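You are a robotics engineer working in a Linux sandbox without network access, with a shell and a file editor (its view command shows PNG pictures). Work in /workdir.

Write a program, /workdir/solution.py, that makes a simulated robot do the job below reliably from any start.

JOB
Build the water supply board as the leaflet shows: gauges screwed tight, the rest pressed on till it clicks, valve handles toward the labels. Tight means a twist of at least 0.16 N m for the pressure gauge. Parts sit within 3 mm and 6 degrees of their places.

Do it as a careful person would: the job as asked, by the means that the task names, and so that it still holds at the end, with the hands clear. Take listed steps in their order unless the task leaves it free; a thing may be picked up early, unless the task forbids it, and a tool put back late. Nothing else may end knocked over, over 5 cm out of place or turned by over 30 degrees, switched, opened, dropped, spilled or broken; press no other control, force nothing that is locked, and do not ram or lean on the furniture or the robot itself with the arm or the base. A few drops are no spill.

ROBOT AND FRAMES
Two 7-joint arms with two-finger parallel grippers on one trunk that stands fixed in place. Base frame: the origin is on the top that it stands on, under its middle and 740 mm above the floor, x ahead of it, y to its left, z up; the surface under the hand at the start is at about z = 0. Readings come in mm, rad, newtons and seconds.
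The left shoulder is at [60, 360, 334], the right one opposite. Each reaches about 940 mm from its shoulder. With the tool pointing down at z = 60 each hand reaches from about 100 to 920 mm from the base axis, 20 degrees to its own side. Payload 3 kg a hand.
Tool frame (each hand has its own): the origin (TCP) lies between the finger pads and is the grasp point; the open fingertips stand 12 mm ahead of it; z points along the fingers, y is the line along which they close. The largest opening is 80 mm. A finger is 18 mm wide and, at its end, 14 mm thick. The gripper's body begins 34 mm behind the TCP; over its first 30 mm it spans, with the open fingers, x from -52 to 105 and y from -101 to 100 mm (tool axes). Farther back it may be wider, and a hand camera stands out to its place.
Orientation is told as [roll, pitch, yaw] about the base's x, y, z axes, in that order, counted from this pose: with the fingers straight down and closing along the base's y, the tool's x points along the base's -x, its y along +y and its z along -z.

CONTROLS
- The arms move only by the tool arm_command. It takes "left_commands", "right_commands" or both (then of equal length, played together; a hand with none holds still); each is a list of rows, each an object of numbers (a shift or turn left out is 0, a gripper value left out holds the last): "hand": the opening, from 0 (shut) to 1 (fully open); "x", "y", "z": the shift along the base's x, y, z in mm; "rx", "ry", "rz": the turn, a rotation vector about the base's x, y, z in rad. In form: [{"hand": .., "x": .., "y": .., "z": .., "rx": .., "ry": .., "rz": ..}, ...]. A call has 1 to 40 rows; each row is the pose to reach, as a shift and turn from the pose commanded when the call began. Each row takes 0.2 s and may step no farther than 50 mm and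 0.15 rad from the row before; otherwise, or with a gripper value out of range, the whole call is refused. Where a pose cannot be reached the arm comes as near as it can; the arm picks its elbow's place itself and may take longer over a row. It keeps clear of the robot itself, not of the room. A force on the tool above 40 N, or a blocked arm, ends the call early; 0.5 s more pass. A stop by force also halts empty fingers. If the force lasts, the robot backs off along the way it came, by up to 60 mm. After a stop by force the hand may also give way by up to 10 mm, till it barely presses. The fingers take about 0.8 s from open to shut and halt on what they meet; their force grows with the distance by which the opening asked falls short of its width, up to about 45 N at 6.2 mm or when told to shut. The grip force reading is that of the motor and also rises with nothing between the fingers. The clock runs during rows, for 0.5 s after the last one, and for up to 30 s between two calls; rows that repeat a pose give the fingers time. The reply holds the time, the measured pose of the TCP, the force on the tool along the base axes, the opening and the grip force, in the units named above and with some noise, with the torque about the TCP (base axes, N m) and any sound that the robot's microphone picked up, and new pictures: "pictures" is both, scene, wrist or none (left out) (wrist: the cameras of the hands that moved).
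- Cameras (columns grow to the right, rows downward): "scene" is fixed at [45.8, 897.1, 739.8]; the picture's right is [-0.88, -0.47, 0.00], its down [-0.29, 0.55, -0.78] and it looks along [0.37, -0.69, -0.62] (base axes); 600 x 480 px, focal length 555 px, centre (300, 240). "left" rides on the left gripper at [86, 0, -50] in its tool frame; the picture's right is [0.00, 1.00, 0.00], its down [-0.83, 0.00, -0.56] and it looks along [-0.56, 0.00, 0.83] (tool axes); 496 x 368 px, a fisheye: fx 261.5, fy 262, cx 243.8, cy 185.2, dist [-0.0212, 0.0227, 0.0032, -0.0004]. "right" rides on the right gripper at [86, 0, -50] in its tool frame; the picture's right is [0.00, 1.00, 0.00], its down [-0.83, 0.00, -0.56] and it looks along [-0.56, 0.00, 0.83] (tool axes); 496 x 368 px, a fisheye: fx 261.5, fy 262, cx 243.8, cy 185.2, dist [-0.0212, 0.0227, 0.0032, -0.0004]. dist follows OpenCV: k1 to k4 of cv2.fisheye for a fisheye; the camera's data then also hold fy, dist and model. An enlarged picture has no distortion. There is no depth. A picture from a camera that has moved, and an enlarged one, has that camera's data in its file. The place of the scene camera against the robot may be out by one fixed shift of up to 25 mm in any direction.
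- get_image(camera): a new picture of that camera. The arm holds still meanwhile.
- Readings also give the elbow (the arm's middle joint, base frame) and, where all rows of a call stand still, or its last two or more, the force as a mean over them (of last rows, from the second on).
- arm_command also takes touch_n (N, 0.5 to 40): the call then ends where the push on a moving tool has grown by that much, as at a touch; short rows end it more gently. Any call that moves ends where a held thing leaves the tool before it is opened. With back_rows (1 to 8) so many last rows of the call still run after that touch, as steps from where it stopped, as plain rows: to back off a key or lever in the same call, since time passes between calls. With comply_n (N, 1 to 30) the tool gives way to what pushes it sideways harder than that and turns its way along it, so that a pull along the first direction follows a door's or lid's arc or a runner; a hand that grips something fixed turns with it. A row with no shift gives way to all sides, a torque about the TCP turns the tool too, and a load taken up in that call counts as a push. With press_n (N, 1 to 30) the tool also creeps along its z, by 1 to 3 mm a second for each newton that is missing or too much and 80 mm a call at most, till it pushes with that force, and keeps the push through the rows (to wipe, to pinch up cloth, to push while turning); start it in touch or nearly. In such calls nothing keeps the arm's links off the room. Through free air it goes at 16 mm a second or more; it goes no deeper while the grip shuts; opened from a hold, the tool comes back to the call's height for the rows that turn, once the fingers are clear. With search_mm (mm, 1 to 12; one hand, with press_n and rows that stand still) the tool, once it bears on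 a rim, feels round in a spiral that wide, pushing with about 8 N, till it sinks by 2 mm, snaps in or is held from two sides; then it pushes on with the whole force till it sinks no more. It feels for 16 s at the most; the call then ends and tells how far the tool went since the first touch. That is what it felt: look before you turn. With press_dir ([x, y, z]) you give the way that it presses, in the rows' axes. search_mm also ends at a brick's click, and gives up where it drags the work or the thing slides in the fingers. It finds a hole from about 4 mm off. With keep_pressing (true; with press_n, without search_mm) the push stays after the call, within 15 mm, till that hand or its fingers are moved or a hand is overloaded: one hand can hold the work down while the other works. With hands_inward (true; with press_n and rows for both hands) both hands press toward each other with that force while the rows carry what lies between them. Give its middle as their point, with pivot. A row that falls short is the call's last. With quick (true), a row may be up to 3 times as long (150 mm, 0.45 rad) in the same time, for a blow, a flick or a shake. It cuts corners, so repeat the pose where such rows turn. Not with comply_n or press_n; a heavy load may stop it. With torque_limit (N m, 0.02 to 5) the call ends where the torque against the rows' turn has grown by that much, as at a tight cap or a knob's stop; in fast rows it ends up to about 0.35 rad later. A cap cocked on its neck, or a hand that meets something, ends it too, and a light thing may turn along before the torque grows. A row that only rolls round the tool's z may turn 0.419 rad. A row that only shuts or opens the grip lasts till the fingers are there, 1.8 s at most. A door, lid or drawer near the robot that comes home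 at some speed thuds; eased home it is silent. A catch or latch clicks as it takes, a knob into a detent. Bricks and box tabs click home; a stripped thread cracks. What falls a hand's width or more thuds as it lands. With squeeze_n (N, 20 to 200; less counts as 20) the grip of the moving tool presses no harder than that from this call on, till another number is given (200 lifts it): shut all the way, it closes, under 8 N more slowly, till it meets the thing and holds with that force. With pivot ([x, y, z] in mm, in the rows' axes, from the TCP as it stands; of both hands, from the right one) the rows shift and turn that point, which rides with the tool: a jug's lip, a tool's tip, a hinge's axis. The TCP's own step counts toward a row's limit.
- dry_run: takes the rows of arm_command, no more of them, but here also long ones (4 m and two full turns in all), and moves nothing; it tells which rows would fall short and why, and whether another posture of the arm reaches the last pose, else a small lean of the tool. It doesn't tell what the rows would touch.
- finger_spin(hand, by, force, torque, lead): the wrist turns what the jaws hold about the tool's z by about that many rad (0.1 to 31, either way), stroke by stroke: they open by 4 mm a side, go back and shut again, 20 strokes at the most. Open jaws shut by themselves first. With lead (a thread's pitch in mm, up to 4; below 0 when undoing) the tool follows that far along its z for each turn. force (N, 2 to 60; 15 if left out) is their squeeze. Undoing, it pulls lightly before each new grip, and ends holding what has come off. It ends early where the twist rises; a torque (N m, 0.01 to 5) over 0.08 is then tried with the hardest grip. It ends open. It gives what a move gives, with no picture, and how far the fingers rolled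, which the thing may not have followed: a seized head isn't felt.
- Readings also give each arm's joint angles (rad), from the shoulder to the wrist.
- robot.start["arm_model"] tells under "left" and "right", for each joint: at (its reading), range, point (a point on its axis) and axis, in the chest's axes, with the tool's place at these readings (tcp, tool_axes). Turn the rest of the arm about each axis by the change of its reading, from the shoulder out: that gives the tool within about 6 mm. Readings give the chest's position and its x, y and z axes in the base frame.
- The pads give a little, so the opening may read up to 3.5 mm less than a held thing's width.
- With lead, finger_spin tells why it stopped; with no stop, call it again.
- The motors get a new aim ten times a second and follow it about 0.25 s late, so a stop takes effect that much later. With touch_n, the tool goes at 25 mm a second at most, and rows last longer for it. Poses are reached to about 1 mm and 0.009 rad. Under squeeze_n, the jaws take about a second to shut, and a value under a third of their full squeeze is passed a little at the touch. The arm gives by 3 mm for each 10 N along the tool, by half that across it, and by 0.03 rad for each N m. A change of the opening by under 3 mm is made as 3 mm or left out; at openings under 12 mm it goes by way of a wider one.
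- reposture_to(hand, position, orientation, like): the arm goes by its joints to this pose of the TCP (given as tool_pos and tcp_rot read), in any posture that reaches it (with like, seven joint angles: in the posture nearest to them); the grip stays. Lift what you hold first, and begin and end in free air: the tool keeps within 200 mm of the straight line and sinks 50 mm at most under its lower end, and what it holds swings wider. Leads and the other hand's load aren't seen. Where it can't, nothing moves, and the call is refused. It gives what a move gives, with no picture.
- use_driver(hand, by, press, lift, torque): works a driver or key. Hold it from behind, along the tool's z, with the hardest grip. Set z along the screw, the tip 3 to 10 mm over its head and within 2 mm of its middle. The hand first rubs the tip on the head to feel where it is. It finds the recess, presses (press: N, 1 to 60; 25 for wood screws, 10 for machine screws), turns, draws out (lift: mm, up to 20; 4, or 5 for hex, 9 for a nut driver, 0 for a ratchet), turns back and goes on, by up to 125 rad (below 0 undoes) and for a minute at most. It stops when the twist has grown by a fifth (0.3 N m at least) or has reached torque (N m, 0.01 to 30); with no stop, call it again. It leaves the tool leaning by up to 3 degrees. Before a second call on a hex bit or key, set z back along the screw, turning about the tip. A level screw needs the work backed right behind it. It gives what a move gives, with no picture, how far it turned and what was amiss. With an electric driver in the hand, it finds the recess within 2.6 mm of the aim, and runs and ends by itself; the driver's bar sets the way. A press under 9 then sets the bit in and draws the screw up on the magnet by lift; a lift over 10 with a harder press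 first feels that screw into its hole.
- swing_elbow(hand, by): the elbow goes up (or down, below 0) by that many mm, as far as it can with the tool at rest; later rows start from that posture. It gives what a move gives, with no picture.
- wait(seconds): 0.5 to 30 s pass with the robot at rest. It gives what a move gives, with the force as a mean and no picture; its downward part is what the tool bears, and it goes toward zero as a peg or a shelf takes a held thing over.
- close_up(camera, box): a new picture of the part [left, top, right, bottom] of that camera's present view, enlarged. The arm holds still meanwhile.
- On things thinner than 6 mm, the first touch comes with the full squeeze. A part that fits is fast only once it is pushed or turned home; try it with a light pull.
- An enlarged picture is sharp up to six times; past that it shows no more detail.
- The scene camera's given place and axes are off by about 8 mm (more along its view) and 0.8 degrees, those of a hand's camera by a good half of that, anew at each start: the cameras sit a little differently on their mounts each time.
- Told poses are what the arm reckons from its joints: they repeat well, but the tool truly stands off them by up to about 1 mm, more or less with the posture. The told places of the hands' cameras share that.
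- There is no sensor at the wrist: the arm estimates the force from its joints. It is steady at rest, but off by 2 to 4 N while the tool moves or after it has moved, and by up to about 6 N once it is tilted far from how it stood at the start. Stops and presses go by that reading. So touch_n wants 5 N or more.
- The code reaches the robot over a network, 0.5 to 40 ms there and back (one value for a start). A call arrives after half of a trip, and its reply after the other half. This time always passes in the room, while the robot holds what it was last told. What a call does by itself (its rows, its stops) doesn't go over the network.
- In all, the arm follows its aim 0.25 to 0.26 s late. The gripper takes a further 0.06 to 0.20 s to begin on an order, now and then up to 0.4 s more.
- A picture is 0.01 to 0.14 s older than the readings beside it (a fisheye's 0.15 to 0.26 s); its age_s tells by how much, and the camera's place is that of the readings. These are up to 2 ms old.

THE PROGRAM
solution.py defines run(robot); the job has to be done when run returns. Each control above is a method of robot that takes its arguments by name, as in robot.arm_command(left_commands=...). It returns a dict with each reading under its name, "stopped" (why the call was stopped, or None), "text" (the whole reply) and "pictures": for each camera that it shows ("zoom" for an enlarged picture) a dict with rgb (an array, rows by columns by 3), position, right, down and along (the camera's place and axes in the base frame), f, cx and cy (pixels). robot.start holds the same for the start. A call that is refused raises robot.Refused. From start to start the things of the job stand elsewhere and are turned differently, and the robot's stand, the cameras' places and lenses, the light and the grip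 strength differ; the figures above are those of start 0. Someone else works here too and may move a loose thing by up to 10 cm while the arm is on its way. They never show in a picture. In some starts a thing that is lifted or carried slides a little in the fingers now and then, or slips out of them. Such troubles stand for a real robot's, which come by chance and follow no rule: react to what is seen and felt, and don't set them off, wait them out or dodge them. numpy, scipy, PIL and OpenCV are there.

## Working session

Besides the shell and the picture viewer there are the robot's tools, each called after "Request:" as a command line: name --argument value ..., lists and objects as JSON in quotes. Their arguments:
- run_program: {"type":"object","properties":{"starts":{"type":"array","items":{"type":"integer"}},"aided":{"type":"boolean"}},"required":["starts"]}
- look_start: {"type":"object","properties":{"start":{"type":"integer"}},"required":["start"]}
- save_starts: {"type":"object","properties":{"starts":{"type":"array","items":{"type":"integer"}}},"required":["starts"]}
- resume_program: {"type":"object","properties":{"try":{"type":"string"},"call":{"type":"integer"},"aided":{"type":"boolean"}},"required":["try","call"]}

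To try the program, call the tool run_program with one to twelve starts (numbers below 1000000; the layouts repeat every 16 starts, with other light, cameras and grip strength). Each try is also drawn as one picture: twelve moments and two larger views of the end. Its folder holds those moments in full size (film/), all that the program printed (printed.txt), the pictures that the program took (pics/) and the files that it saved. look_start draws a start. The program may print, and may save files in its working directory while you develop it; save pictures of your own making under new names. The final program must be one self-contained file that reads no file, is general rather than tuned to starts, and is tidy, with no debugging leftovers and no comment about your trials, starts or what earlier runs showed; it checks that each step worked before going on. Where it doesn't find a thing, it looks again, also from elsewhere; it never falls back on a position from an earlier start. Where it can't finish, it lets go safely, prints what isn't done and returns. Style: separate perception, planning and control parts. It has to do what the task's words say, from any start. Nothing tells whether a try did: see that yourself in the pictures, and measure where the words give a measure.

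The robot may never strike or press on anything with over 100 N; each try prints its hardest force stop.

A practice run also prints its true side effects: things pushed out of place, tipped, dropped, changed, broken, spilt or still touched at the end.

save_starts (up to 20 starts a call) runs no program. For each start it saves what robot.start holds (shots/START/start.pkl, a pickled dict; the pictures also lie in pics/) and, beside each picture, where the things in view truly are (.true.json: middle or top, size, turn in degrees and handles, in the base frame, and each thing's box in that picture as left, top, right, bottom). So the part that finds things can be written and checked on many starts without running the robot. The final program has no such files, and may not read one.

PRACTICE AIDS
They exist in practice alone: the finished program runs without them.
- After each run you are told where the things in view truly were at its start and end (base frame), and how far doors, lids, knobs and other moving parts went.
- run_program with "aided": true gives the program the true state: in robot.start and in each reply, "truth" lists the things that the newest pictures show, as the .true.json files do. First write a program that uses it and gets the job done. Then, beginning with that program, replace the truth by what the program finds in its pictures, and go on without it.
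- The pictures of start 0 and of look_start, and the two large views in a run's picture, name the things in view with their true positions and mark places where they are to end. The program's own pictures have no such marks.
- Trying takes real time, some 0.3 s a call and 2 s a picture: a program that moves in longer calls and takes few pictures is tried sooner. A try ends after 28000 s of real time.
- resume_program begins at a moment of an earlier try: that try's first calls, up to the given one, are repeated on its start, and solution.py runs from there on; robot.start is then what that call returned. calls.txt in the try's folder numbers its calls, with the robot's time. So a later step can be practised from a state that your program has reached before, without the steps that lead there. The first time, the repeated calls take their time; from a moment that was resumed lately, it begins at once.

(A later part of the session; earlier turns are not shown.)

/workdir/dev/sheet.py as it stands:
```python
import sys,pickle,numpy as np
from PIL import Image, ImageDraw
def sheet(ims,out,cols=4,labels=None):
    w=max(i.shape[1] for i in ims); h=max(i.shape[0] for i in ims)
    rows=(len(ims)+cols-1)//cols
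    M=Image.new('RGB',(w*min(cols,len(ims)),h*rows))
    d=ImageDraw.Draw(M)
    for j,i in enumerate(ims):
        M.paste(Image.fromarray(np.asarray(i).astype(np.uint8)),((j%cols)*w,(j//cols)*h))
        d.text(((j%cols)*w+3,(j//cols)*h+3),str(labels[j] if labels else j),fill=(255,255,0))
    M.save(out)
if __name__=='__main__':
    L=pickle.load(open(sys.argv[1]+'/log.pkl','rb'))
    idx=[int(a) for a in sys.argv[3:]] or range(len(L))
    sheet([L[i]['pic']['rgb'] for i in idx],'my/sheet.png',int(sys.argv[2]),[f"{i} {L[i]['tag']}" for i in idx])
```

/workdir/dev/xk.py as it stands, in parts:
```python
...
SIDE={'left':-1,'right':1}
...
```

Request:
run_program --starts '[0,5]' --aided true

```text
start 0: the program ran to its end; ended at 90 s after 112 calls; force stops 0; side effects: none; picture: runs/008_start0/film.png
truly, at the start (base frame, mm): cold water header middle [452.0, -402.0, 32.0], turned 165.0 degrees; hot water header middle [364.0, -288.0, 32.0], turned 7.0 degrees; pressure gauge middle [605.0, 272.0, 22.0], turned -132.0 degrees; pressure gauge middle [475.0, 1.0, 22.0], turned 123.0 degrees; cold ball valve middle [198.0, 202.0, 15.0], turned -139.0 degrees; cold ball valve middle [488.0, 562.0, 15.0], turned 15.0 degrees; cold ball valve middle [234.0, 273.0, 21.0], turned 121.0 degrees; hot ball valve middle [654.0, 354.0, 15.0], turned 101.0 degrees; hot ball valve middle [335.0, 355.0, 24.0], turned 141.0 degrees; brass end stop middle [293.0, 279.0, 21.0], turned 141.0 degrees; brass end stop middle [296.0, 504.0, 12.0], turned -116.0 degrees; brass end stop middle [522.0, 182.0, 12.0], turned -107.0 degrees; leaflet middle [639.0, -4.0, 193.0], turned -91.0 degrees; fitting pegboard middle [365.0, 340.0, 10.0], turned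 -90.0 degrees; leaflet middle [991.0, -225.0, 233.0], turned 90.0 degrees; panel schedule middle [991.0, 215.0, 233.0], turned 90.0 degrees
truly, at the end (base frame, mm): cold water header middle [452.0, -402.0, 32.0], turned 165.0 degrees; hot water header middle [364.0, -288.0, 32.0], turned 7.0 degrees; pressure gauge middle [605.0, 272.0, 22.0], turned -132.0 degrees; pressure gauge middle [475.0, 1.0, 22.0], turned 123.0 degrees; cold ball valve middle [198.0, 202.0, 15.0], turned -139.0 degrees; cold ball valve middle [488.0, 562.0, 15.0], turned 15.0 degrees; cold ball valve middle [234.0, 273.0, 21.0], turned 121.0 degrees; hot ball valve middle [654.0, 354.0, 15.0], turned 101.0 degrees; hot ball valve middle [335.0, 355.0, 24.0], turned 141.0 degrees; brass end stop middle [293.0, 279.0, 21.0], turned 141.0 degrees; brass end stop middle [296.0, 504.0, 12.0], turned -116.0 degrees; brass end stop middle [522.0, 182.0, 12.0], turned -107.0 degrees

start 5: the program ran to its end; ended at 89 s after 111 calls; force stops 0; side effects: none; picture: runs/008_start5/film.png
truly, at the start (base frame, mm): cold water header middle [388.0, -358.0, 32.0], turned -18.0 degrees; hot water header middle [303.0, -201.0, 32.0], turned -172.0 degrees; pressure gauge middle [151.0, 528.0, 22.0], turned 74.0 degrees; pressure gauge middle [473.0, 662.0, 24.0], turned 123.0 degrees; cold ball valve middle [132.0, 461.0, 15.0], turned -82.0 degrees; cold ball valve middle [350.0, 580.0, 15.0], turned -11.0 degrees; cold ball valve middle [433.0, 614.0, 15.0], turned 2.0 degrees; hot ball valve middle [328.0, 401.0, 25.0], turned -73.0 degrees; hot ball valve middle [376.0, 310.0, 29.0], turned -23.0 degrees; brass end stop middle [652.0, 360.0, 12.0], turned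 -91.0 degrees; brass end stop middle [541.0, 585.0, 12.0], turned -39.0 degrees; brass end stop middle [446.0, 409.0, 21.0], turned 134.0 degrees; leaflet middle [644.0, 103.0, 193.0], turned -90.0 degrees; fitting pegboard middle [334.0, 411.0, 10.0], turned -89.0 degrees
truly, at the end (base frame, mm): cold water header middle [388.0, -358.0, 32.0], turned -18.0 degrees; hot water header middle [303.0, -201.0, 32.0], turned -172.0 degrees; pressure gauge middle [151.0, 528.0, 22.0], turned 74.0 degrees; pressure gauge middle [473.0, 662.0, 24.0], turned 123.0 degrees; cold ball valve middle [132.0, 461.0, 15.0], turned -82.0 degrees; cold ball valve middle [350.0, 580.0, 15.0], turned -11.0 degrees; cold ball valve middle [433.0, 614.0, 15.0], turned 2.0 degrees; hot ball valve middle [328.0, 401.0, 25.0], turned -73.0 degrees; hot ball valve middle [376.0, 310.0, 29.0], turned -23.0 degrees; brass end stop middle [652.0, 360.0, 12.0], turned -91.0 degrees; brass end stop middle [541.0, 585.0, 12.0], turned -39.0 degrees; brass end stop middle [446.0, 409.0, 21.0], turned 134.0 degrees
```

```bash
cd /workdir; cat runs/008_start5/printed.txt; python3 - <<'E'
import pickle,sys
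sys.path.insert(0,'dev')
from sheet import sheet
L=pickle.load(open('runs/008_start5/log.pkl','rb'))
idx=[i for i,e in enumerate(L) if e['tag']=='survey']
sheet([L[i]['pic']['rgb'] for i in idx],'my/sheet.png',4,idx)
E
```

```text
(no output)
```

View /workdir/my/sheet.png

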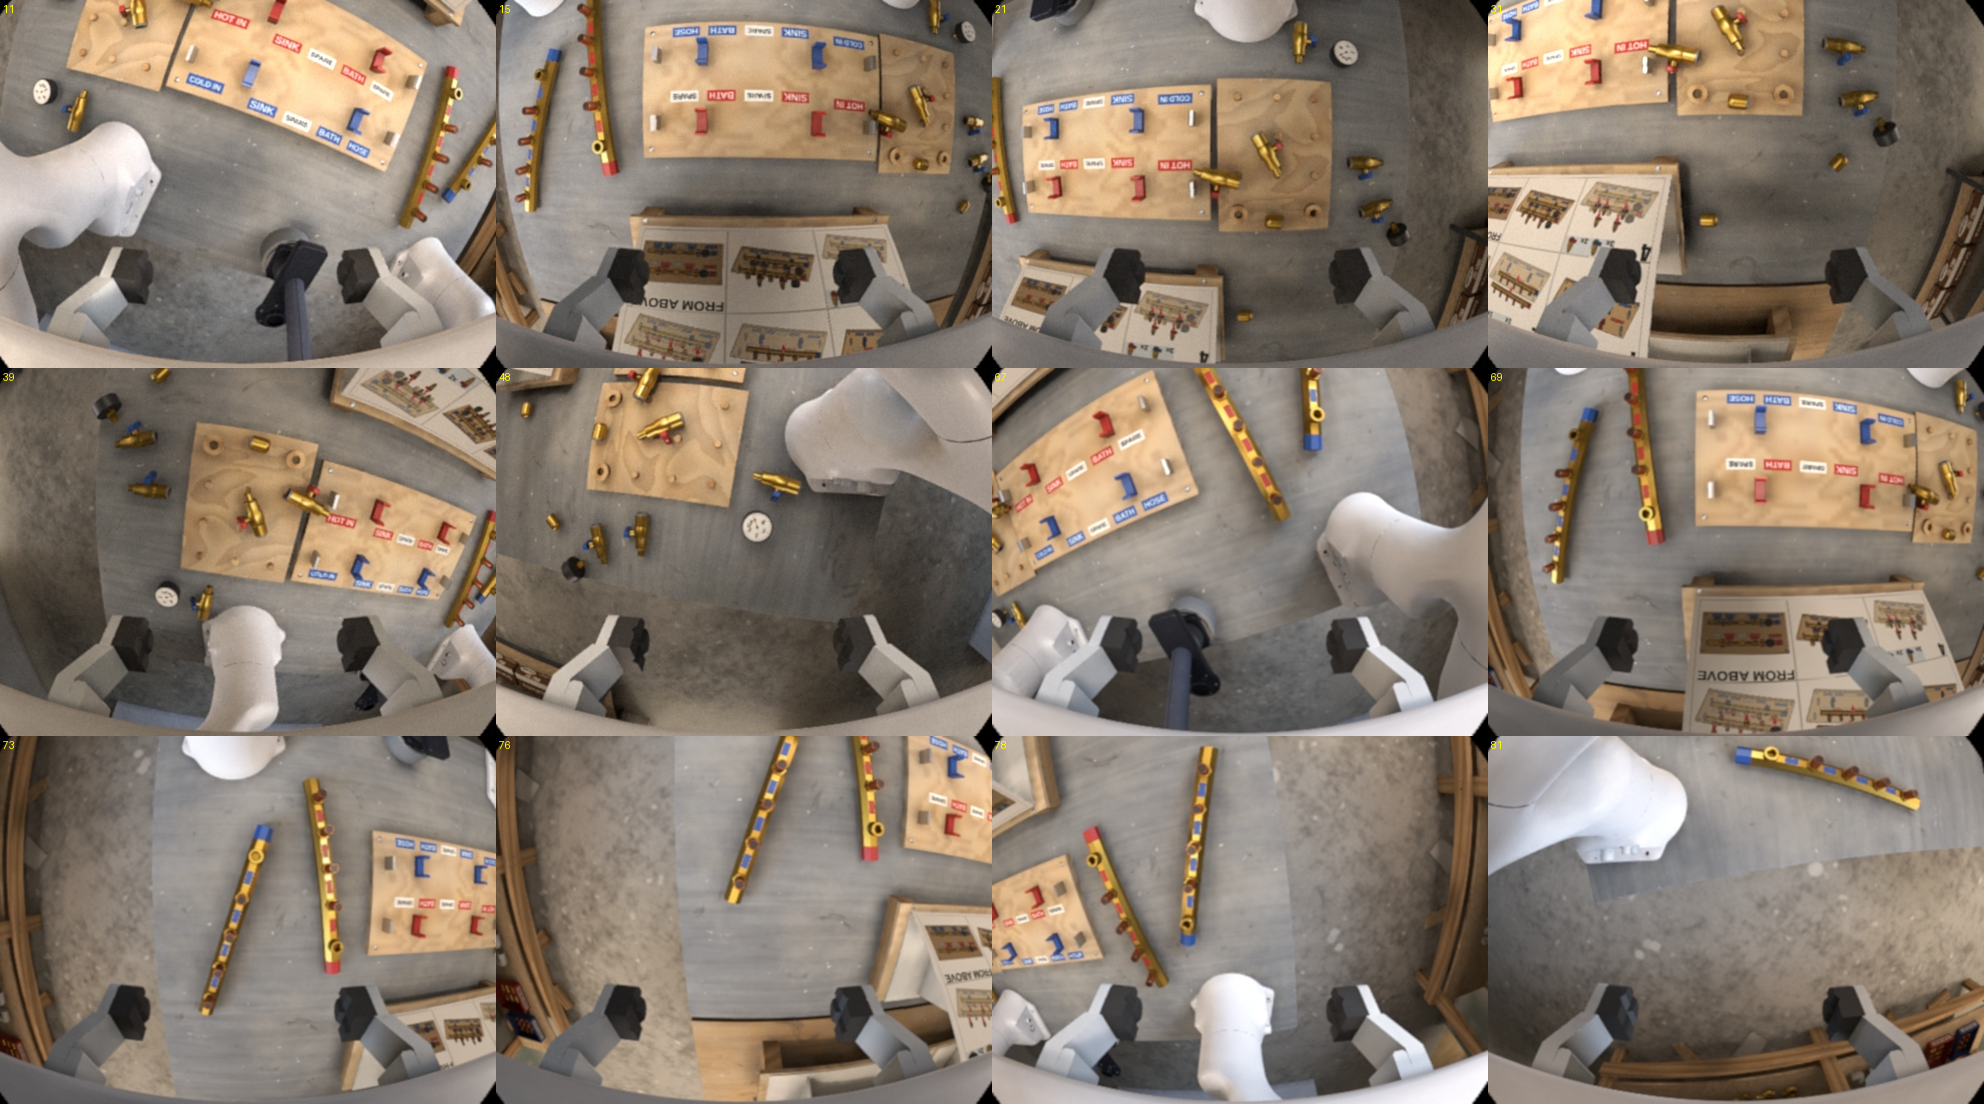

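Request:
run_program --starts '[1,2,3,4,6,7,8,9,10,11,12,13]' --aided true

```text
start 1: the program ran to its end; ended at 90 s after 116 calls; force stops 0; side effects: none; picture: runs/009_start1/film.png
truly, at the start (base frame, mm): cold water header middle [306.0, -447.0, 32.0], turned 2.0 degrees; hot water header middle [359.0, -379.0, 32.0], turned -5.0 degrees; pressure gauge middle [476.0, 48.0, 22.0], turned -18.0 degrees; pressure gauge middle [179.0, 29.0, 24.0], turned 95.0 degrees; cold ball valve middle [20.0, 190.0, 15.0], turned -143.0 degrees; cold ball valve middle [177.0, 283.0, 15.0], turned 149.0 degrees; cold ball valve middle [471.0, -101.0, 20.0], turned 172.0 degrees; hot ball valve middle [584.0, 221.0, 15.0], turned -8.0 degrees; hot ball valve middle [176.0, 134.0, 15.0], turned 70.0 degrees; brass end stop middle [442.0, 420.0, 12.0], turned 74.0 degrees; brass end stop middle [347.0, 171.0, 21.0], turned 39.0 degrees; brass end stop middle [432.0, 226.0, 21.0], turned 178.0 degrees; leaflet middle [635.0, -93.0, 193.0], turned -91.0 degrees; fitting pegboard middle [365.0, 240.0, 10.0], turned -90.0 degrees
truly, at the end (base frame, mm): cold water header middle [306.0, -447.0, 32.0], turned 2.0 degrees; hot water header middle [359.0, -379.0, 32.0], turned -5.0 degrees; pressure gauge middle [476.0, 48.0, 22.0], turned -18.0 degrees; pressure gauge middle [179.0, 29.0, 24.0], turned 95.0 degrees; cold ball valve middle [20.0, 190.0, 15.0], turned -143.0 degrees; cold ball valve middle [177.0, 283.0, 15.0], turned 149.0 degrees; cold ball valve middle [471.0, -101.0, 20.0], turned 172.0 degrees; hot ball valve middle [584.0, 221.0, 15.0], turned -8.0 degrees; hot ball valve middle [176.0, 134.0, 15.0], turned 70.0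 degrees; brass end stop middle [442.0, 420.0, 12.0], turned 74.0 degrees; brass end stop middle [347.0, 171.0, 21.0], turned 39.0 degrees; brass end stop middle [432.0, 226.0, 21.0], turned 178.0 degrees

start 2: the program ran to its end; ended at 92 s after 120 calls; force stops 0; side effects: none; picture: runs/009_start2/film.png
truly, at the start (base frame, mm): cold water header middle [264.0, -597.0, 32.0], turned 163.0 degrees; hot water header middle [229.0, -475.0, 32.0], turned 8.0 degrees; pressure gauge middle [511.0, 264.0, 22.0], turned 170.0 degrees; pressure gauge middle [415.0, 180.0, 31.0], turned 151.0 degrees; cold ball valve middle [86.0, 75.0, 15.0], turned 147.0 degrees; cold ball valve middle [239.0, 70.0, 24.0], turned 10.0 degrees; cold ball valve middle [250.0, 311.0, 16.0], turned -136.0 degrees; hot ball valve middle [322.0, 64.0, 25.0], turned 31.0 degrees; hot ball valve middle [83.0, 166.0, 15.0], turned 156.0 degrees; brass end stop middle [453.0, 4.0, 12.0], turned 70.0 degrees; brass end stop middle [431.0, 337.0, 12.0], turned 180.0 degrees; brass end stop middle [455.0, 66.0, 12.0], turned 66.0 degrees; leaflet middle [589.0, -155.0, 193.0], turned -90.0 degrees; panel schedule middle [941.0, 65.0, 233.0], turned 90.0 degrees
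truly, at the end (base frame, mm): cold water header middle [264.0, -597.0, 32.0], turned 163.0 degrees; hot water header middle [229.0, -475.0, 32.0], turned 8.0 degrees; pressure gauge middle [511.0, 264.0, 22.0], turned 170.0 degrees; pressure gauge middle [415.0, 180.0, 31.0], turned 151.0 degrees; cold ball valve middle [86.0, 75.0, 15.0], turned 147.0 degrees; cold ball valve middle [239.0, 70.0, 24.0], turned 10.0 degrees; cold ball valve middle [250.0, 311.0, 16.0], turned -136.0 degrees; hot ball valve middle [322.0, 64.0, 25.0], turned 31.0 degrees; hot ball valve middle [83.0, 166.0, 15.0], turned 156.0 degrees; brass end stop middle [453.0, 4.0, 12.0], turned 70.0 degrees; brass end stop middle [431.0, 337.0, 12.0], turned 180.0 degrees; brass end stop middle [455.0, 66.0, 12.0], turned 66.0 degrees

start 3: the program ran to its end; ended at 88 s after 117 calls; force stops 0; side effects: none; picture: runs/009_start3/film.png
truly, at the start (base frame, mm): cold water header middle [308.0, -532.0, 32.0], turned -6.0 degrees; hot water header middle [479.0, -299.0, 32.0], turned 90.0 degrees; pressure gauge middle [424.0, 240.0, 31.0], turned 176.0 degrees; pressure gauge middle [480.0, 30.0, 22.0], turned -1.0 degrees; cold ball valve middle [468.0, 382.0, 15.0], turned 174.0 degrees; cold ball valve middle [154.0, 262.0, 15.0], turned 85.0 degrees; cold ball valve middle [492.0, 209.0, 24.0], turned -165.0 degrees; hot ball valve middle [443.0, 338.0, 17.0], turned 50.0 degrees; hot ball valve middle [176.0, 92.0, 15.0], turned 139.0 degrees; brass end stop middle [260.0, 287.0, 12.0], turned -68.0 degrees; brass end stop middle [311.0, 309.0, 21.0], turned 24.0 degrees; brass end stop middle [241.0, 331.0, 12.0], turned 58.0 degrees; leaflet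 middle [639.0, -105.0, 193.0], turned -90.0 degrees; fitting pegboard middle [421.0, 219.0, 10.0], turned -94.0 degrees
truly, at the end (base frame, mm): cold water header middle [308.0, -532.0, 32.0], turned -6.0 degrees; hot water header middle [479.0, -299.0, 32.0], turned 90.0 degrees; pressure gauge middle [424.0, 240.0, 31.0], turned 176.0 degrees; pressure gauge middle [480.0, 30.0, 22.0], turned -1.0 degrees; cold ball valve middle [468.0, 382.0, 15.0], turned 174.0 degrees; cold ball valve middle [154.0, 262.0, 15.0], turned 85.0 degrees; cold ball valve middle [492.0, 209.0, 24.0], turned -165.0 degrees; hot ball valve middle [443.0, 338.0, 17.0], turned 50.0 degrees; hot ball valve middle [176.0, 92.0, 15.0], turned 139.0 degrees; brass end stop middle [260.0, 287.0, 12.0], turned -68.0 degrees; brass end stop middle [311.0, 309.0, 21.0], turned 24.0 degrees; brass end stop middle [241.0, 331.0, 12.0], turned 58.0 degrees

start 4: the program ran to its end; ended at 88 s after 118 calls; force stops 0; side effects: none; picture: runs/009_start4/film.png
truly, at the start (base frame, mm): cold water header middle [259.0, -560.0, 32.0], turned 19.0 degrees; hot water header middle [344.0, -418.0, 32.0], turned 6.0 degrees; pressure gauge middle [516.0, 312.0, 24.0], turned -89.0 degrees; pressure gauge middle [457.0, -265.0, 22.0], turned 36.0 degrees; cold ball valve middle [407.0, 246.0, 24.0], turned 76.0 degrees; cold ball valve middle [208.0, 370.0, 15.0], turned -165.0 degrees; cold ball valve middle [477.0, 57.0, 19.0], turned -17.0 degrees; hot ball valve middle [372.0, 358.0, 17.0], turned -120.0 degrees; hot ball valve middle [313.0, 288.0, 24.0], turned -69.0 degrees; brass end stop middle [621.0, 230.0, 12.0], turned 74.0 degrees; brass end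 stop middle [89.0, 0.0, 12.0], turned -41.0 degrees; leaflet middle [637.0, -92.0, 193.0], turned -92.0 degrees; fitting pegboard middle [352.0, 234.0, 10.0], turned -91.0 degrees; panel schedule middle [991.0, 115.0, 233.0], turned 90.0 degrees
truly, at the end (base frame, mm): cold water header middle [259.0, -560.0, 32.0], turned 19.0 degrees; hot water header middle [344.0, -418.0, 32.0], turned 6.0 degrees; pressure gauge middle [516.0, 312.0, 24.0], turned -89.0 degrees; pressure gauge middle [457.0, -265.0, 22.0], turned 36.0 degrees; cold ball valve middle [407.0, 246.0, 24.0], turned 76.0 degrees; cold ball valve middle [208.0, 370.0, 15.0], turned -165.0 degrees; cold ball valve middle [477.0, 57.0, 19.0], turned -17.0 degrees; hot ball valve middle [372.0, 358.0, 17.0], turned -120.0 degrees; hot ball valve middle [313.0, 288.0, 24.0], turned -69.0 degrees; brass end stop middle [159.0, 165.0, 12.0], turned 144.0 degrees; brass end stop middle [621.0, 230.0, 12.0], turned 74.0 degrees

start 6: the program ran to its end; ended at 92 s after 118 calls; force stops 0; side effects: none; picture: runs/009_start6/film.png
truly, at the start (base frame, mm): cold water header middle [223.0, -528.0, 32.0], turned -9.0 degrees; hot water header middle [470.0, -267.0, 32.0], turned -103.0 degrees; pressure gauge middle [398.0, 413.0, 22.0], turned 81.0 degrees; pressure gauge middle [403.0, 118.0, 20.0], turned 179.0 degrees; cold ball valve middle [482.0, 115.0, 15.0], turned -17.0 degrees; cold ball valve middle [490.0, 342.0, 21.0], turned 27.0 degrees; hot ball valve middle [590.0, 176.0, 15.0], turned -109.0 degrees; hot ball valve middle [250.0, 410.0, 15.0], turned -117.0 degrees; brass end stop middle [335.0, 395.0, 12.0], turned -76.0 degrees; brass end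 stop middle [602.0, 337.0, 12.0], turned 177.0 degrees; leaflet middle [639.0, -105.0, 193.0], turned -90.0 degrees; fitting pegboard middle [365.0, 240.0, 10.0], turned -90.0 degrees; leaflet middle [991.0, -325.0, 233.0], turned 90.0 degrees
truly, at the end (base frame, mm): cold water header middle [223.0, -528.0, 32.0], turned -9.0 degrees; hot water header middle [470.0, -267.0, 32.0], turned -103.0 degrees; pressure gauge middle [398.0, 413.0, 22.0], turned 81.0 degrees; pressure gauge middle [403.0, 118.0, 20.0], turned 179.0 degrees; cold ball valve middle [482.0, 115.0, 15.0], turned -17.0 degrees; cold ball valve middle [490.0, 342.0, 21.0], turned 27.0 degrees; cold ball valve middle [177.0, 128.0, 15.0], turned -25.0 degrees; hot ball valve middle [590.0, 176.0, 15.0], turned -109.0 degrees; hot ball valve middle [250.0, 410.0, 15.0], turned -117.0 degrees; brass end stop middle [137.0, 243.0, 12.0], turned 30.0 degrees; brass end stop middle [335.0, 395.0, 12.0], turned -76.0 degrees; brass end stop middle [602.0, 337.0, 12.0], turned 177.0 degrees

start 7: the program ran to its end; ended at 88 s after 117 calls; force stops 0; side effects: none; picture: runs/009_start7/film.png
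truly, at the start (base frame, mm): cold water header middle [318.0, -410.0, 32.0], turned 10.0 degrees; hot water header middle [454.0, -276.0, 32.0], turned 176.0 degrees; pressure gauge middle [396.0, 520.0, 22.0], turned -10.0 degrees; pressure gauge middle [374.0, 306.0, 31.0], turned -8.0 degrees; cold ball valve middle [402.0, 368.0, 25.0], turned 0.0 degrees; cold ball valve middle [467.0, 121.0, 19.0], turned -8.0 degrees; cold ball valve middle [387.0, 229.0, 23.0], turned 130.0 degrees; hot ball valve middle [146.0, 242.0, 15.0], turned 145.0 degrees; hot ball valve middle [558.0, 251.0, 15.0], turned 107.0 degrees; brass end stop middle [466.0, 188.0, 12.0], turned -46.0 degrees; brass end stop middle [289.0, 525.0, 12.0], turned -78.0 degrees; brass end stop middle [104.0, 202.0, 12.0], turned -112.0 degrees; leaflet middle [639.0, -5.0, 193.0], turned -90.0 degrees; fitting pegboard middle [365.0, 340.0, 10.0], turned -90.0 degrees; leaflet middle [991.0, -225.0, 233.0], turned 90.0 degrees
truly, at the end (base frame, mm): cold water header middle [318.0, -410.0, 32.0], turned 10.0 degrees; hot water header middle [454.0, -276.0, 32.0], turned 176.0 degrees; pressure gauge middle [396.0, 520.0, 22.0], turned -10.0 degrees; pressure gauge middle [374.0, 306.0, 31.0], turned -8.0 degrees; cold ball valve middle [402.0, 368.0, 25.0], turned 0.0 degrees; cold ball valve middle [467.0, 121.0, 19.0], turned -8.0 degrees; cold ball valve middle [387.0, 229.0, 23.0], turned 130.0 degrees; hot ball valve middle [146.0, 242.0, 15.0], turned 145.0 degrees; hot ball valve middle [558.0, 251.0, 15.0], turned 107.0 degrees; brass end stop middle [466.0, 188.0, 12.0], turned -46.0 degrees; brass end stop middle [289.0, 525.0, 12.0], turned -78.0 degrees; brass end stop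 middle [104.0, 202.0, 12.0], turned -112.0 degrees

start 8: the program ran to its end; ended at 90 s after 115 calls; force stops 0; side effects: none; picture: runs/009_start8/film.png
truly, at the start (base frame, mm): cold water header middle [533.0, -352.0, 32.0], turned 159.0 degrees; hot water header middle [325.0, -196.0, 32.0], turned 0.0 degrees; pressure gauge middle [312.0, 530.0, 22.0], turned 104.0 degrees; pressure gauge middle [465.0, -6.0, 22.0], turned 169.0 degrees; cold ball valve middle [327.0, 297.0, 24.0], turned 43.0 degrees; cold ball valve middle [183.0, 192.0, 15.0], turned 21.0 degrees; cold ball valve middle [234.0, 314.0, 21.0], turned 166.0 degrees; hot ball valve middle [476.0, 107.0, 19.0], turned 16.0 degrees; hot ball valve middle [480.0, 537.0, 15.0], turned -162.0 degrees; brass end stop middle [516.0, 216.0, 12.0], turned 69.0 degrees; brass end stop middle [615.0, 363.0, 12.0], turned -7.0 degrees; leaflet middle [639.0, 45.0, 193.0], turned -90.0 degrees; fitting pegboard middle [367.0, 378.0, 10.0], turned -90.0 degrees
truly, at the end (base frame, mm): cold water header middle [533.0, -352.0, 32.0], turned 159.0 degrees; hot water header middle [325.0, -196.0, 32.0], turned 0.0 degrees; pressure gauge middle [312.0, 530.0, 22.0], turned 104.0 degrees; pressure gauge middle [465.0, -6.0, 22.0], turned 169.0 degrees; cold ball valve middle [327.0, 297.0, 24.0], turned 43.0 degrees; cold ball valve middle [183.0, 192.0, 15.0], turned 21.0 degrees; cold ball valve middle [234.0, 314.0, 21.0], turned 166.0 degrees; hot ball valve middle [476.0, 107.0, 19.0], turned 16.0 degrees; hot ball valve middle [480.0, 537.0, 15.0], turned -162.0 degrees; brass end stop middle [516.0, 216.0, 12.0], turned 69.0 degrees; brass end stop middle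 [615.0, 363.0, 12.0], turned -7.0 degrees; brass end stop middle [119.0, 171.0, 12.0], turned -155.0 degrees

start 9: the program ran to its end; ended at 95 s after 121 calls; force stops 0; side effects: none; picture: runs/009_start9/film.png
truly, at the start (base frame, mm): cold water header middle [454.0, -488.0, 32.0], turned -11.0 degrees; hot water header middle [385.0, -356.0, 32.0], turned 3.0 degrees; pressure gauge middle [530.0, 315.0, 22.0], turned 93.0 degrees; pressure gauge middle [469.0, 93.0, 24.0], turned 179.0 degrees; cold ball valve middle [254.0, 379.0, 15.0], turned 154.0 degrees; cold ball valve middle [379.0, 178.0, 24.0], turned 127.0 degrees; cold ball valve middle [722.0, 243.0, 15.0], turned 13.0 degrees; hot ball valve middle [307.0, 149.0, 24.0], turned -120.0 degrees; hot ball valve middle [150.0, 229.0, 15.0], turned -117.0 degrees; brass end stop middle [465.0, 389.0, 12.0], turned -71.0 degrees; brass end stop middle [586.0, 192.0, 12.0], turned -140.0 degrees; brass end stop middle [511.0, -6.0, 12.0], turned -71.0 degrees; leaflet middle [639.0, -105.0, 193.0], turned -90.0 degrees; fitting pegboard middle [346.0, 225.0, 10.0], turned -92.0 degrees; leaflet middle [991.0, -325.0, 233.0], turned 90.0 degrees
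truly, at the end (base frame, mm): cold water header middle [454.0, -488.0, 32.0], turned -11.0 degrees; hot water header middle [385.0, -356.0, 32.0], turned 3.0 degrees; pressure gauge middle [530.0, 315.0, 22.0], turned 93.0 degrees; pressure gauge middle [469.0, 93.0, 24.0], turned 179.0 degrees; cold ball valve middle [254.0, 379.0, 15.0], turned 154.0 degrees; cold ball valve middle [379.0, 178.0, 24.0], turned 127.0 degrees; cold ball valve middle [722.0, 243.0, 15.0], turned 13.0 degrees; hot ball valve middle [307.0, 149.0, 24.0], turned -120.0 degrees; hot ball valve middle [150.0, 229.0, 15.0], turned -117.0 degrees; brass end stop middle [465.0, 389.0, 12.0], turned -71.0 degrees; brass end stop middle [586.0, 192.0, 12.0], turned -140.0 degrees; brass end stop middle [511.0, -6.0, 12.0], turned -71.0 degrees

start 10: the program ran to its end; ended at 89 s after 120 calls; force stops 0; side effects: none; picture: runs/009_start10/film.png
truly, at the start (base frame, mm): cold water header middle [243.0, -567.0, 32.0], turned -169.0 degrees; hot water header middle [426.0, -441.0, 32.0], turned -172.0 degrees; pressure gauge middle [427.0, 370.0, 22.0], turned 44.0 degrees; pressure gauge middle [423.0, -19.0, 22.0], turned 104.0 degrees; cold ball valve middle [173.0, 89.0, 18.0], turned -121.0 degrees; cold ball valve middle [220.0, 312.0, 17.0], turned -117.0 degrees; cold ball valve middle [355.0, 81.0, 23.0], turned 120.0 degrees; hot ball valve middle [43.0, 79.0, 15.0], turned -144.0 degrees; hot ball valve middle [597.0, 110.0, 15.0], turned -77.0 degrees; brass end stop middle [298.0, 136.0, 21.0], turned 173.0 degrees; brass end stop middle [395.0, 225.0, 21.0], turned 10.0 degrees; brass end stop middle [81.0, 222.0, 12.0], turned 57.0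 degrees; leaflet middle [591.0, -166.0, 193.0], turned -91.0 degrees; fitting pegboard middle [315.0, 190.0, 10.0], turned -90.0 degrees
truly, at the end (base frame, mm): cold water header middle [243.0, -567.0, 32.0], turned -169.0 degrees; hot water header middle [426.0, -441.0, 32.0], turned -172.0 degrees; pressure gauge middle [427.0, 370.0, 22.0], turned 44.0 degrees; pressure gauge middle [423.0, -19.0, 22.0], turned 104.0 degrees; cold ball valve middle [173.0, 89.0, 18.0], turned -121.0 degrees; cold ball valve middle [220.0, 312.0, 17.0], turned -117.0 degrees; cold ball valve middle [355.0, 81.0, 23.0], turned 120.0 degrees; hot ball valve middle [43.0, 79.0, 15.0], turned -144.0 degrees; hot ball valve middle [597.0, 110.0, 15.0], turned -77.0 degrees; brass end stop middle [298.0, 136.0, 21.0], turned 173.0 degrees; brass end stop middle [395.0, 225.0, 21.0], turned 10.0 degrees; brass end stop middle [81.0, 222.0, 12.0], turned 57.0 degrees

start 11: the program ran to its end; ended at 89 s after 119 calls; force stops 0; side effects: none; picture: runs/009_start11/film.png
truly, at the start (base frame, mm): cold water header middle [395.0, -411.0, 32.0], turned -177.0 degrees; hot water header middle [370.0, -277.0, 32.0], turned -11.0 degrees; pressure gauge middle [458.0, 162.0, 22.0], turned 70.0 degrees; pressure gauge middle [481.0, -8.0, 22.0], turned -28.0 degrees; cold ball valve middle [379.0, 240.0, 21.0], turned -148.0 degrees; cold ball valve middle [465.0, 304.0, 24.0], turned 153.0 degrees; cold ball valve middle [555.0, 346.0, 15.0], turned 34.0 degrees; hot ball valve middle [254.0, 498.0, 15.0], turned -132.0 degrees; hot ball valve middle [236.0, 285.0, 21.0], turned 105.0 degrees; brass end stop middle [367.0, 459.0, 17.0], turned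 86.0 degrees; brass end stop middle [454.0, 435.0, 21.0], turned 117.0 degrees; brass end stop middle [523.0, 202.0, 12.0], turned -92.0 degrees; leaflet middle [639.0, -5.0, 193.0], turned -90.0 degrees; fitting pegboard middle [365.0, 340.0, 10.0], turned -90.0 degrees
truly, at the end (base frame, mm): cold water header middle [395.0, -411.0, 32.0], turned -177.0 degrees; hot water header middle [370.0, -277.0, 32.0], turned -11.0 degrees; pressure gauge middle [458.0, 162.0, 22.0], turned 70.0 degrees; pressure gauge middle [481.0, -8.0, 22.0], turned -28.0 degrees; cold ball valve middle [379.0, 240.0, 21.0], turned -148.0 degrees; cold ball valve middle [465.0, 304.0, 24.0], turned 153.0 degrees; cold ball valve middle [555.0, 346.0, 15.0], turned 34.0 degrees; hot ball valve middle [254.0, 498.0, 15.0], turned -132.0 degrees; hot ball valve middle [236.0, 285.0, 21.0], turned 105.0 degrees; brass end stop middle [367.0, 459.0, 17.0], turned 86.0 degrees; brass end stop middle [454.0, 435.0, 21.0], turned 117.0 degrees; brass end stop middle [523.0, 202.0, 12.0], turned -92.0 degrees

start 12: the program ran to its end; ended at 90 s after 112 calls; force stops 0; side effects: none; picture: runs/009_start12/film.png
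truly, at the start (base frame, mm): cold water header middle [446.0, -316.0, 32.0], turned 155.0 degrees; hot water header middle [254.0, -173.0, 32.0], turned -178.0 degrees; pressure gauge middle [83.0, 508.0, 22.0], turned 41.0 degrees; pressure gauge middle [311.0, 618.0, 22.0], turned -178.0 degrees; cold ball valve middle [426.0, 453.0, 24.0], turned -27.0 degrees; cold ball valve middle [651.0, 489.0, 15.0], turned 62.0 degrees; cold ball valve middle [464.0, 98.0, 22.0], turned -35.0 degrees; hot ball valve middle [488.0, 316.0, 15.0], turned -29.0 degrees; hot ball valve middle [359.0, 332.0, 26.0], turned 14.0 degrees; brass end stop middle [392.0, 598.0, 12.0], turned -85.0 degrees; brass end stop middle [534.0, 560.0, 12.0], turned -150.0 degrees; brass end stop middle [340.0, 466.0, 21.0], turned 9.0 degrees; leaflet middle [639.0, 95.0, 193.0], turned -90.0 degrees; fitting pegboard middle [365.0, 440.0, 10.0], turned -90.0 degrees
truly, at the end (base frame, mm): cold water header middle [446.0, -316.0, 32.0], turned 155.0 degrees; hot water header middle [254.0, -173.0, 32.0], turned -178.0 degrees; pressure gauge middle [83.0, 508.0, 22.0], turned 41.0 degrees; pressure gauge middle [311.0, 618.0, 22.0], turned -178.0 degrees; cold ball valve middle [426.0, 453.0, 24.0], turned -27.0 degrees; cold ball valve middle [651.0, 489.0, 15.0], turned 62.0 degrees; cold ball valve middle [464.0, 98.0, 22.0], turned -35.0 degrees; hot ball valve middle [488.0, 316.0, 15.0], turned -29.0 degrees; hot ball valve middle [359.0, 332.0, 26.0], turned 14.0 degrees; brass end stop middle [392.0, 598.0, 12.0], turned -85.0 degrees; brass end stop middle [534.0, 560.0, 12.0], turned -150.0 degrees; brass end stop middle [340.0, 466.0, 21.0], turned 9.0 degrees

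start 13: the program ran to its end; ended at 87 s after 61 calls; force stops 0; side effects: none; picture: runs/009_start13/film.png
truly, at the start (base frame, mm): 
truly, at the end (base frame, mm):
```

Request:
run_program --starts '[14,15]' --aided true

```text
start 14: the program ran to its end; ended at 88 s after 116 calls; force stops 0; side effects: none; picture: runs/010_start14/film.png
truly, at the start (base frame, mm): cold water header middle [457.0, -471.0, 32.0], turned 14.0 degrees; hot water header middle [455.0, -359.0, 32.0], turned -2.0 degrees; pressure gauge middle [589.0, 162.0, 22.0], turned 174.0 degrees; pressure gauge middle [305.0, 419.0, 22.0], turned -167.0 degrees; cold ball valve middle [330.0, 216.0, 29.0], turned -31.0 degrees; cold ball valve middle [10.0, 191.0, 15.0], turned 167.0 degrees; cold ball valve middle [318.0, 130.0, 20.0], turned -112.0 degrees; hot ball valve middle [189.0, 101.0, 22.0], turned -153.0 degrees; hot ball valve middle [306.0, 300.0, 24.0], turned 29.0 degrees; brass end stop middle [106.0, 107.0, 12.0], turned -133.0 degrees; brass end stop middle [517.0, 63.0, 12.0], turned -96.0 degrees; brass end stop middle [481.0, 224.0, 21.0], turned 18.0 degrees; leaflet middle [639.0, -105.0, 193.0], turned -90.0 degrees; fitting pegboard middle [365.0, 240.0, 10.0], turned -90.0 degrees; leaflet middle [991.0, -325.0, 233.0], turned 90.0 degrees
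truly, at the end (base frame, mm): cold water header middle [457.0, -471.0, 32.0], turned 14.0 degrees; hot water header middle [455.0, -359.0, 32.0], turned -2.0 degrees; pressure gauge middle [589.0, 162.0, 22.0], turned 174.0 degrees; pressure gauge middle [305.0, 419.0, 22.0], turned -167.0 degrees; cold ball valve middle [330.0, 216.0, 29.0], turned -31.0 degrees; cold ball valve middle [10.0, 191.0, 15.0], turned 167.0 degrees; cold ball valve middle [318.0, 130.0, 20.0], turned -112.0 degrees; hot ball valve middle [189.0, 101.0, 22.0], turned -153.0 degrees; hot ball valve middle [306.0, 300.0, 24.0], turned 29.0 degrees; brass end stop middle [106.0, 107.0, 12.0], turned -133.0 degrees; brass end stop middle [517.0, 63.0, 12.0], turned -96.0 degrees; brass end stop middle [481.0, 224.0, 21.0], turned 18.0 degrees

start 15: the program ran to its end; ended at 88 s after 114 calls; force stops 0; side effects: none; picture: runs/010_start15/film.png
truly, at the start (base frame, mm): cold water header middle [317.0, -478.0, 32.0], turned 145.0 degrees; hot water header middle [358.0, -299.0, 32.0], turned 171.0 degrees; pressure gauge middle [645.0, 378.0, 22.0], turned -49.0 degrees; pressure gauge middle [107.0, 106.0, 22.0], turned -99.0 degrees; cold ball valve middle [322.0, 205.0, 24.0], turned -177.0 degrees; cold ball valve middle [514.0, 527.0, 15.0], turned 60.0 degrees; cold ball valve middle [464.0, 283.0, 24.0], turned -36.0 degrees; hot ball valve middle [267.0, 304.0, 24.0], turned 134.0 degrees; hot ball valve middle [468.0, 97.0, 21.0], turned 9.0 degrees; brass end stop middle [410.0, 338.0, 21.0], turned 132.0 degrees; brass end stop middle [176.0, 285.0, 12.0], turned 12.0 degrees; brass end stop middle [493.0, 362.0, 21.0], turned -152.0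 degrees; leaflet middle [639.0, -55.0, 193.0], turned -90.0 degrees; fitting pegboard middle [365.0, 290.0, 10.0], turned -90.0 degrees
truly, at the end (base frame, mm): cold water header middle [317.0, -478.0, 32.0], turned 145.0 degrees; hot water header middle [358.0, -299.0, 32.0], turned 171.0 degrees; pressure gauge middle [645.0, 378.0, 22.0], turned -49.0 degrees; pressure gauge middle [107.0, 106.0, 22.0], turned -99.0 degrees; cold ball valve middle [322.0, 205.0, 24.0], turned -177.0 degrees; cold ball valve middle [514.0, 527.0, 15.0], turned 60.0 degrees; cold ball valve middle [464.0, 283.0, 24.0], turned -36.0 degrees; hot ball valve middle [267.0, 304.0, 24.0], turned 134.0 degrees; hot ball valve middle [468.0, 97.0, 21.0], turned 9.0 degrees; brass end stop middle [410.0, 338.0, 21.0], turned 132.0 degrees; brass end stop middle [176.0, 285.0, 12.0], turned 12.0 degrees; brass end stop middle [493.0, 362.0, 21.0], turned -152.0 degrees
```

```bash
cd /workdir; cat > dev/data.py <<'E'
import pickle,glob,numpy as np
RUN={0:'008',5:'008',14:'010',15:'010'}
def load(s): return pickle.load(open(f"runs/{RUN.get(s,'009')}_start{s}/log.pkl",'rb'))
E
cat > my/t.py <<'E'
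import sys; sys.path.insert(0,'dev')
from data import *; from sheet import sheet
import cv2
rng=np.random.default_rng(1); ims=[];fs=[];lab=[]
for s in range(16):
    L=[e for e in load(s) if 'thing' in e and 'header' not in e['tag'] and 19<e['thing']['centre'][2]!=22]
    if not L: continue
    e=L[rng.integers(len(L))]; im=cv2.resize(e['pic']['rgb'],(248,248),interpolation=cv2.INTER_AREA)
    f=cv2.GaussianBlur(im.astype(np.float32),(0,0),1)+6; l=np.log(f)
    y=(l[...,1]-l[...,2])-(l[...,0]-l[...,1])
    ims+=[im,cv2.applyColorMap(np.clip(y*255,0,255).astype(np.uint8),cv2.COLORMAP_TURBO)[...,::-1]]; lab+=[s,s]
sheet(ims,'my/sheet.png',8,lab)
E
python3 my/t.py
```

```text
(no output)
```

View /workdir/my/sheet.png

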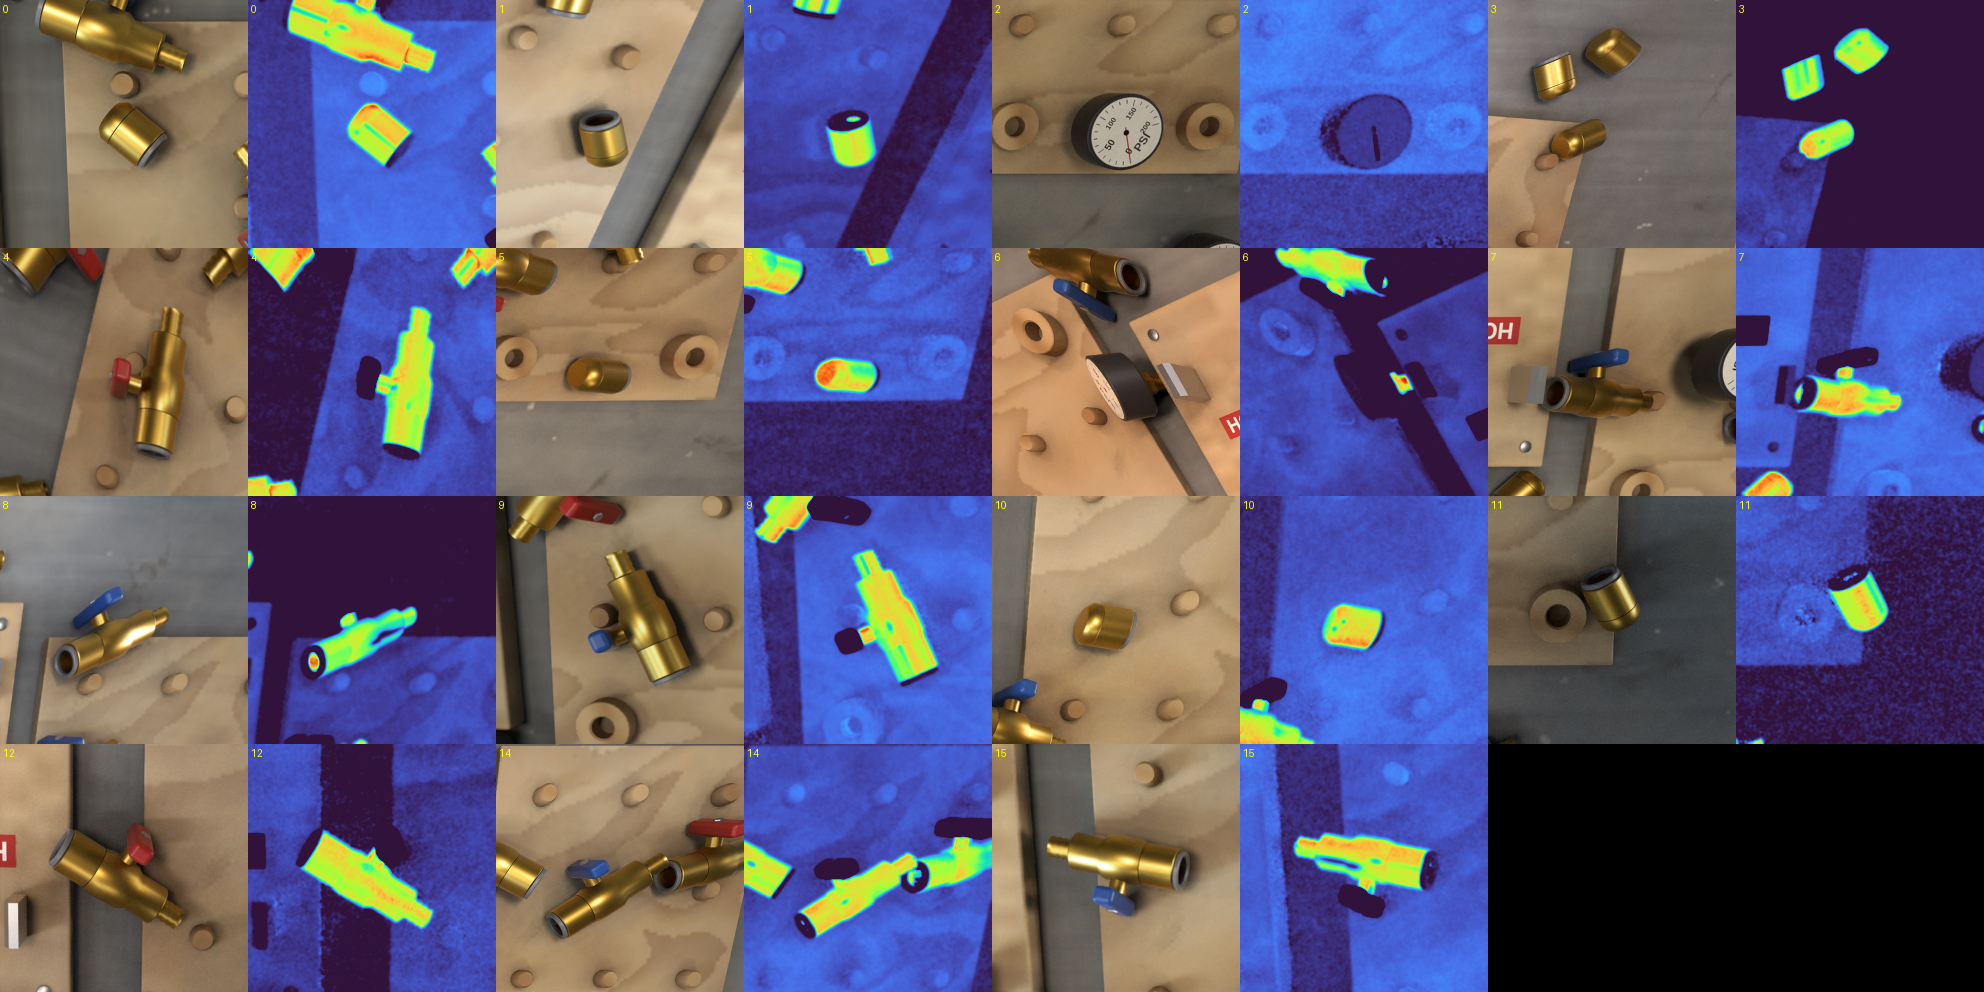

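```bash
cd /workdir; cat > my/t.py <<'E'
import sys; sys.path.insert(0,'dev')
from data import *; from xk import *
import matplotlib
E
python3 -c "import matplotlib" 2>&1 | tail -1
cat > my/t.py <<'E'
import sys; sys.path.insert(0,'dev')
from data import *; from xk import *; from sheet import sheet
np.set_printoptions(precision=2,suppress=True,linewidth=200)
ims=[];lab=[]
for s in range(16):
    L=load(s)
    for h in SIDE:
        W=[];H=np.zeros((200,200))
        for e in L:
            if e['cam']!=h: continue
            l=np.log(cv2.GaussianBlur(e['pic']['rgb'].astype(np.float32),(0,0),1.2)+6); a=l[...,0]-l[...,1]; b=l[...,1]-l[...,2]
            if e['tag']=='cal' and e['box']:
                m=(a>0.1)&(b>0.15)&(a<0.45)&(b<0.6)&(l[...,1]>np.median(l[...,1])); W.append([np.median(a[m]),np.median(b[m]),np.exp(np.median(l[...,1][m]))])
            if e['box']: H+=np.histogram2d(b.ravel(),a.ravel(),200,[[-1,1.8],[-1,1.8]])[0]
        W=np.array(W); print(s,h[0],W.mean(0),W.std(0),end=' | ')
        ims.append(cv2.applyColorMap(np.clip(np.log1p(H)*25,0,255).astype(np.uint8),cv2.COLORMAP_TURBO)[::-1,:,::-1]); lab.append(f'{s}{h[0]}')
    print()
sheet(ims,'my/sheet.png',8,lab)
E
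python3 my/t.py
```

```text
ModuleNotFoundError: No module named 'matplotlib'
0 l [  0.13   0.25 146.01] [0.   0.   5.99] | 0 r [  0.14   0.26 146.3 ] [0.   0.   7.95] | 
1 l [  0.12   0.19 193.33] [0.   0.   9.07] | 1 r [  0.18   0.23 182.83] [0. 0. 6.] | 
2 l [  0.14   0.25 161.43] [0.   0.   8.88] | 2 r [  0.15   0.27 134.62] [0.  0.  7.6] | 
3 l [  0.17   0.23 170.95] [0.   0.   3.97] | 3 r [  0.19   0.24 164.9 ] [0.   0.   7.36] | 
4 l [  0.18   0.26 149.34] [ 0.    0.   12.56] | 4 r [  0.16   0.23 174.9 ] [0.   0.   6.42] | 
5 l [  0.19   0.28 154.02] [0.   0.01 8.32] | 5 r [  0.19   0.27 173.2 ] [0.   0.01 7.04] | 
6 l [  0.16   0.23 152.9 ] [0.   0.   4.31] | 6 r [  0.27   0.33 149.94] [ 0.    0.01 10.24] | 
7 l [  0.17   0.29 134.73] [ 0.    0.   10.81] | 7 r [  0.16   0.27 159.43] [0.  0.  9.7] | 
8 l [  0.14   0.2  187.54] [0.   0.   7.68] | 8 r [  0.14   0.21 160.84] [0.   0.   5.19] | 
9 l [  0.13   0.23 153.9 ] [0.   0.   4.21] | 9 r [  0.18   0.24 150.52] [0.   0.   9.77] | 
10 l [  0.16   0.27 153.08] [ 0.    0.   10.02] | 10 r [  0.16   0.26 159.32] [0.   0.   5.04] | 
11 l [  0.12   0.19 162.35] [ 0.    0.01 11.7 ] | 11 r [  0.11   0.21 153.41] [ 0.    0.   10.86] | 
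12 l [  0.16   0.23 142.04] [0.   0.   7.33] | 12 r [  0.18   0.34 158.87] [0.   0.01 8.02] | 
13 l [  0.17   0.24 148.78] [0.   0.   6.64] | 13 r [  0.16   0.22 143.99] [0.   0.   1.83] | 
14 l [  0.13   0.22 160.43] [0.   0.   6.28] | 14 r [  0.15   0.24 159.75] [0.   0.   8.49] | 
15 l [  0.13   0.22 163.25] [0.  0.  8.7] | 15 r [  0.12   0.23 153.93] [0.   0.   9.77] | 
```

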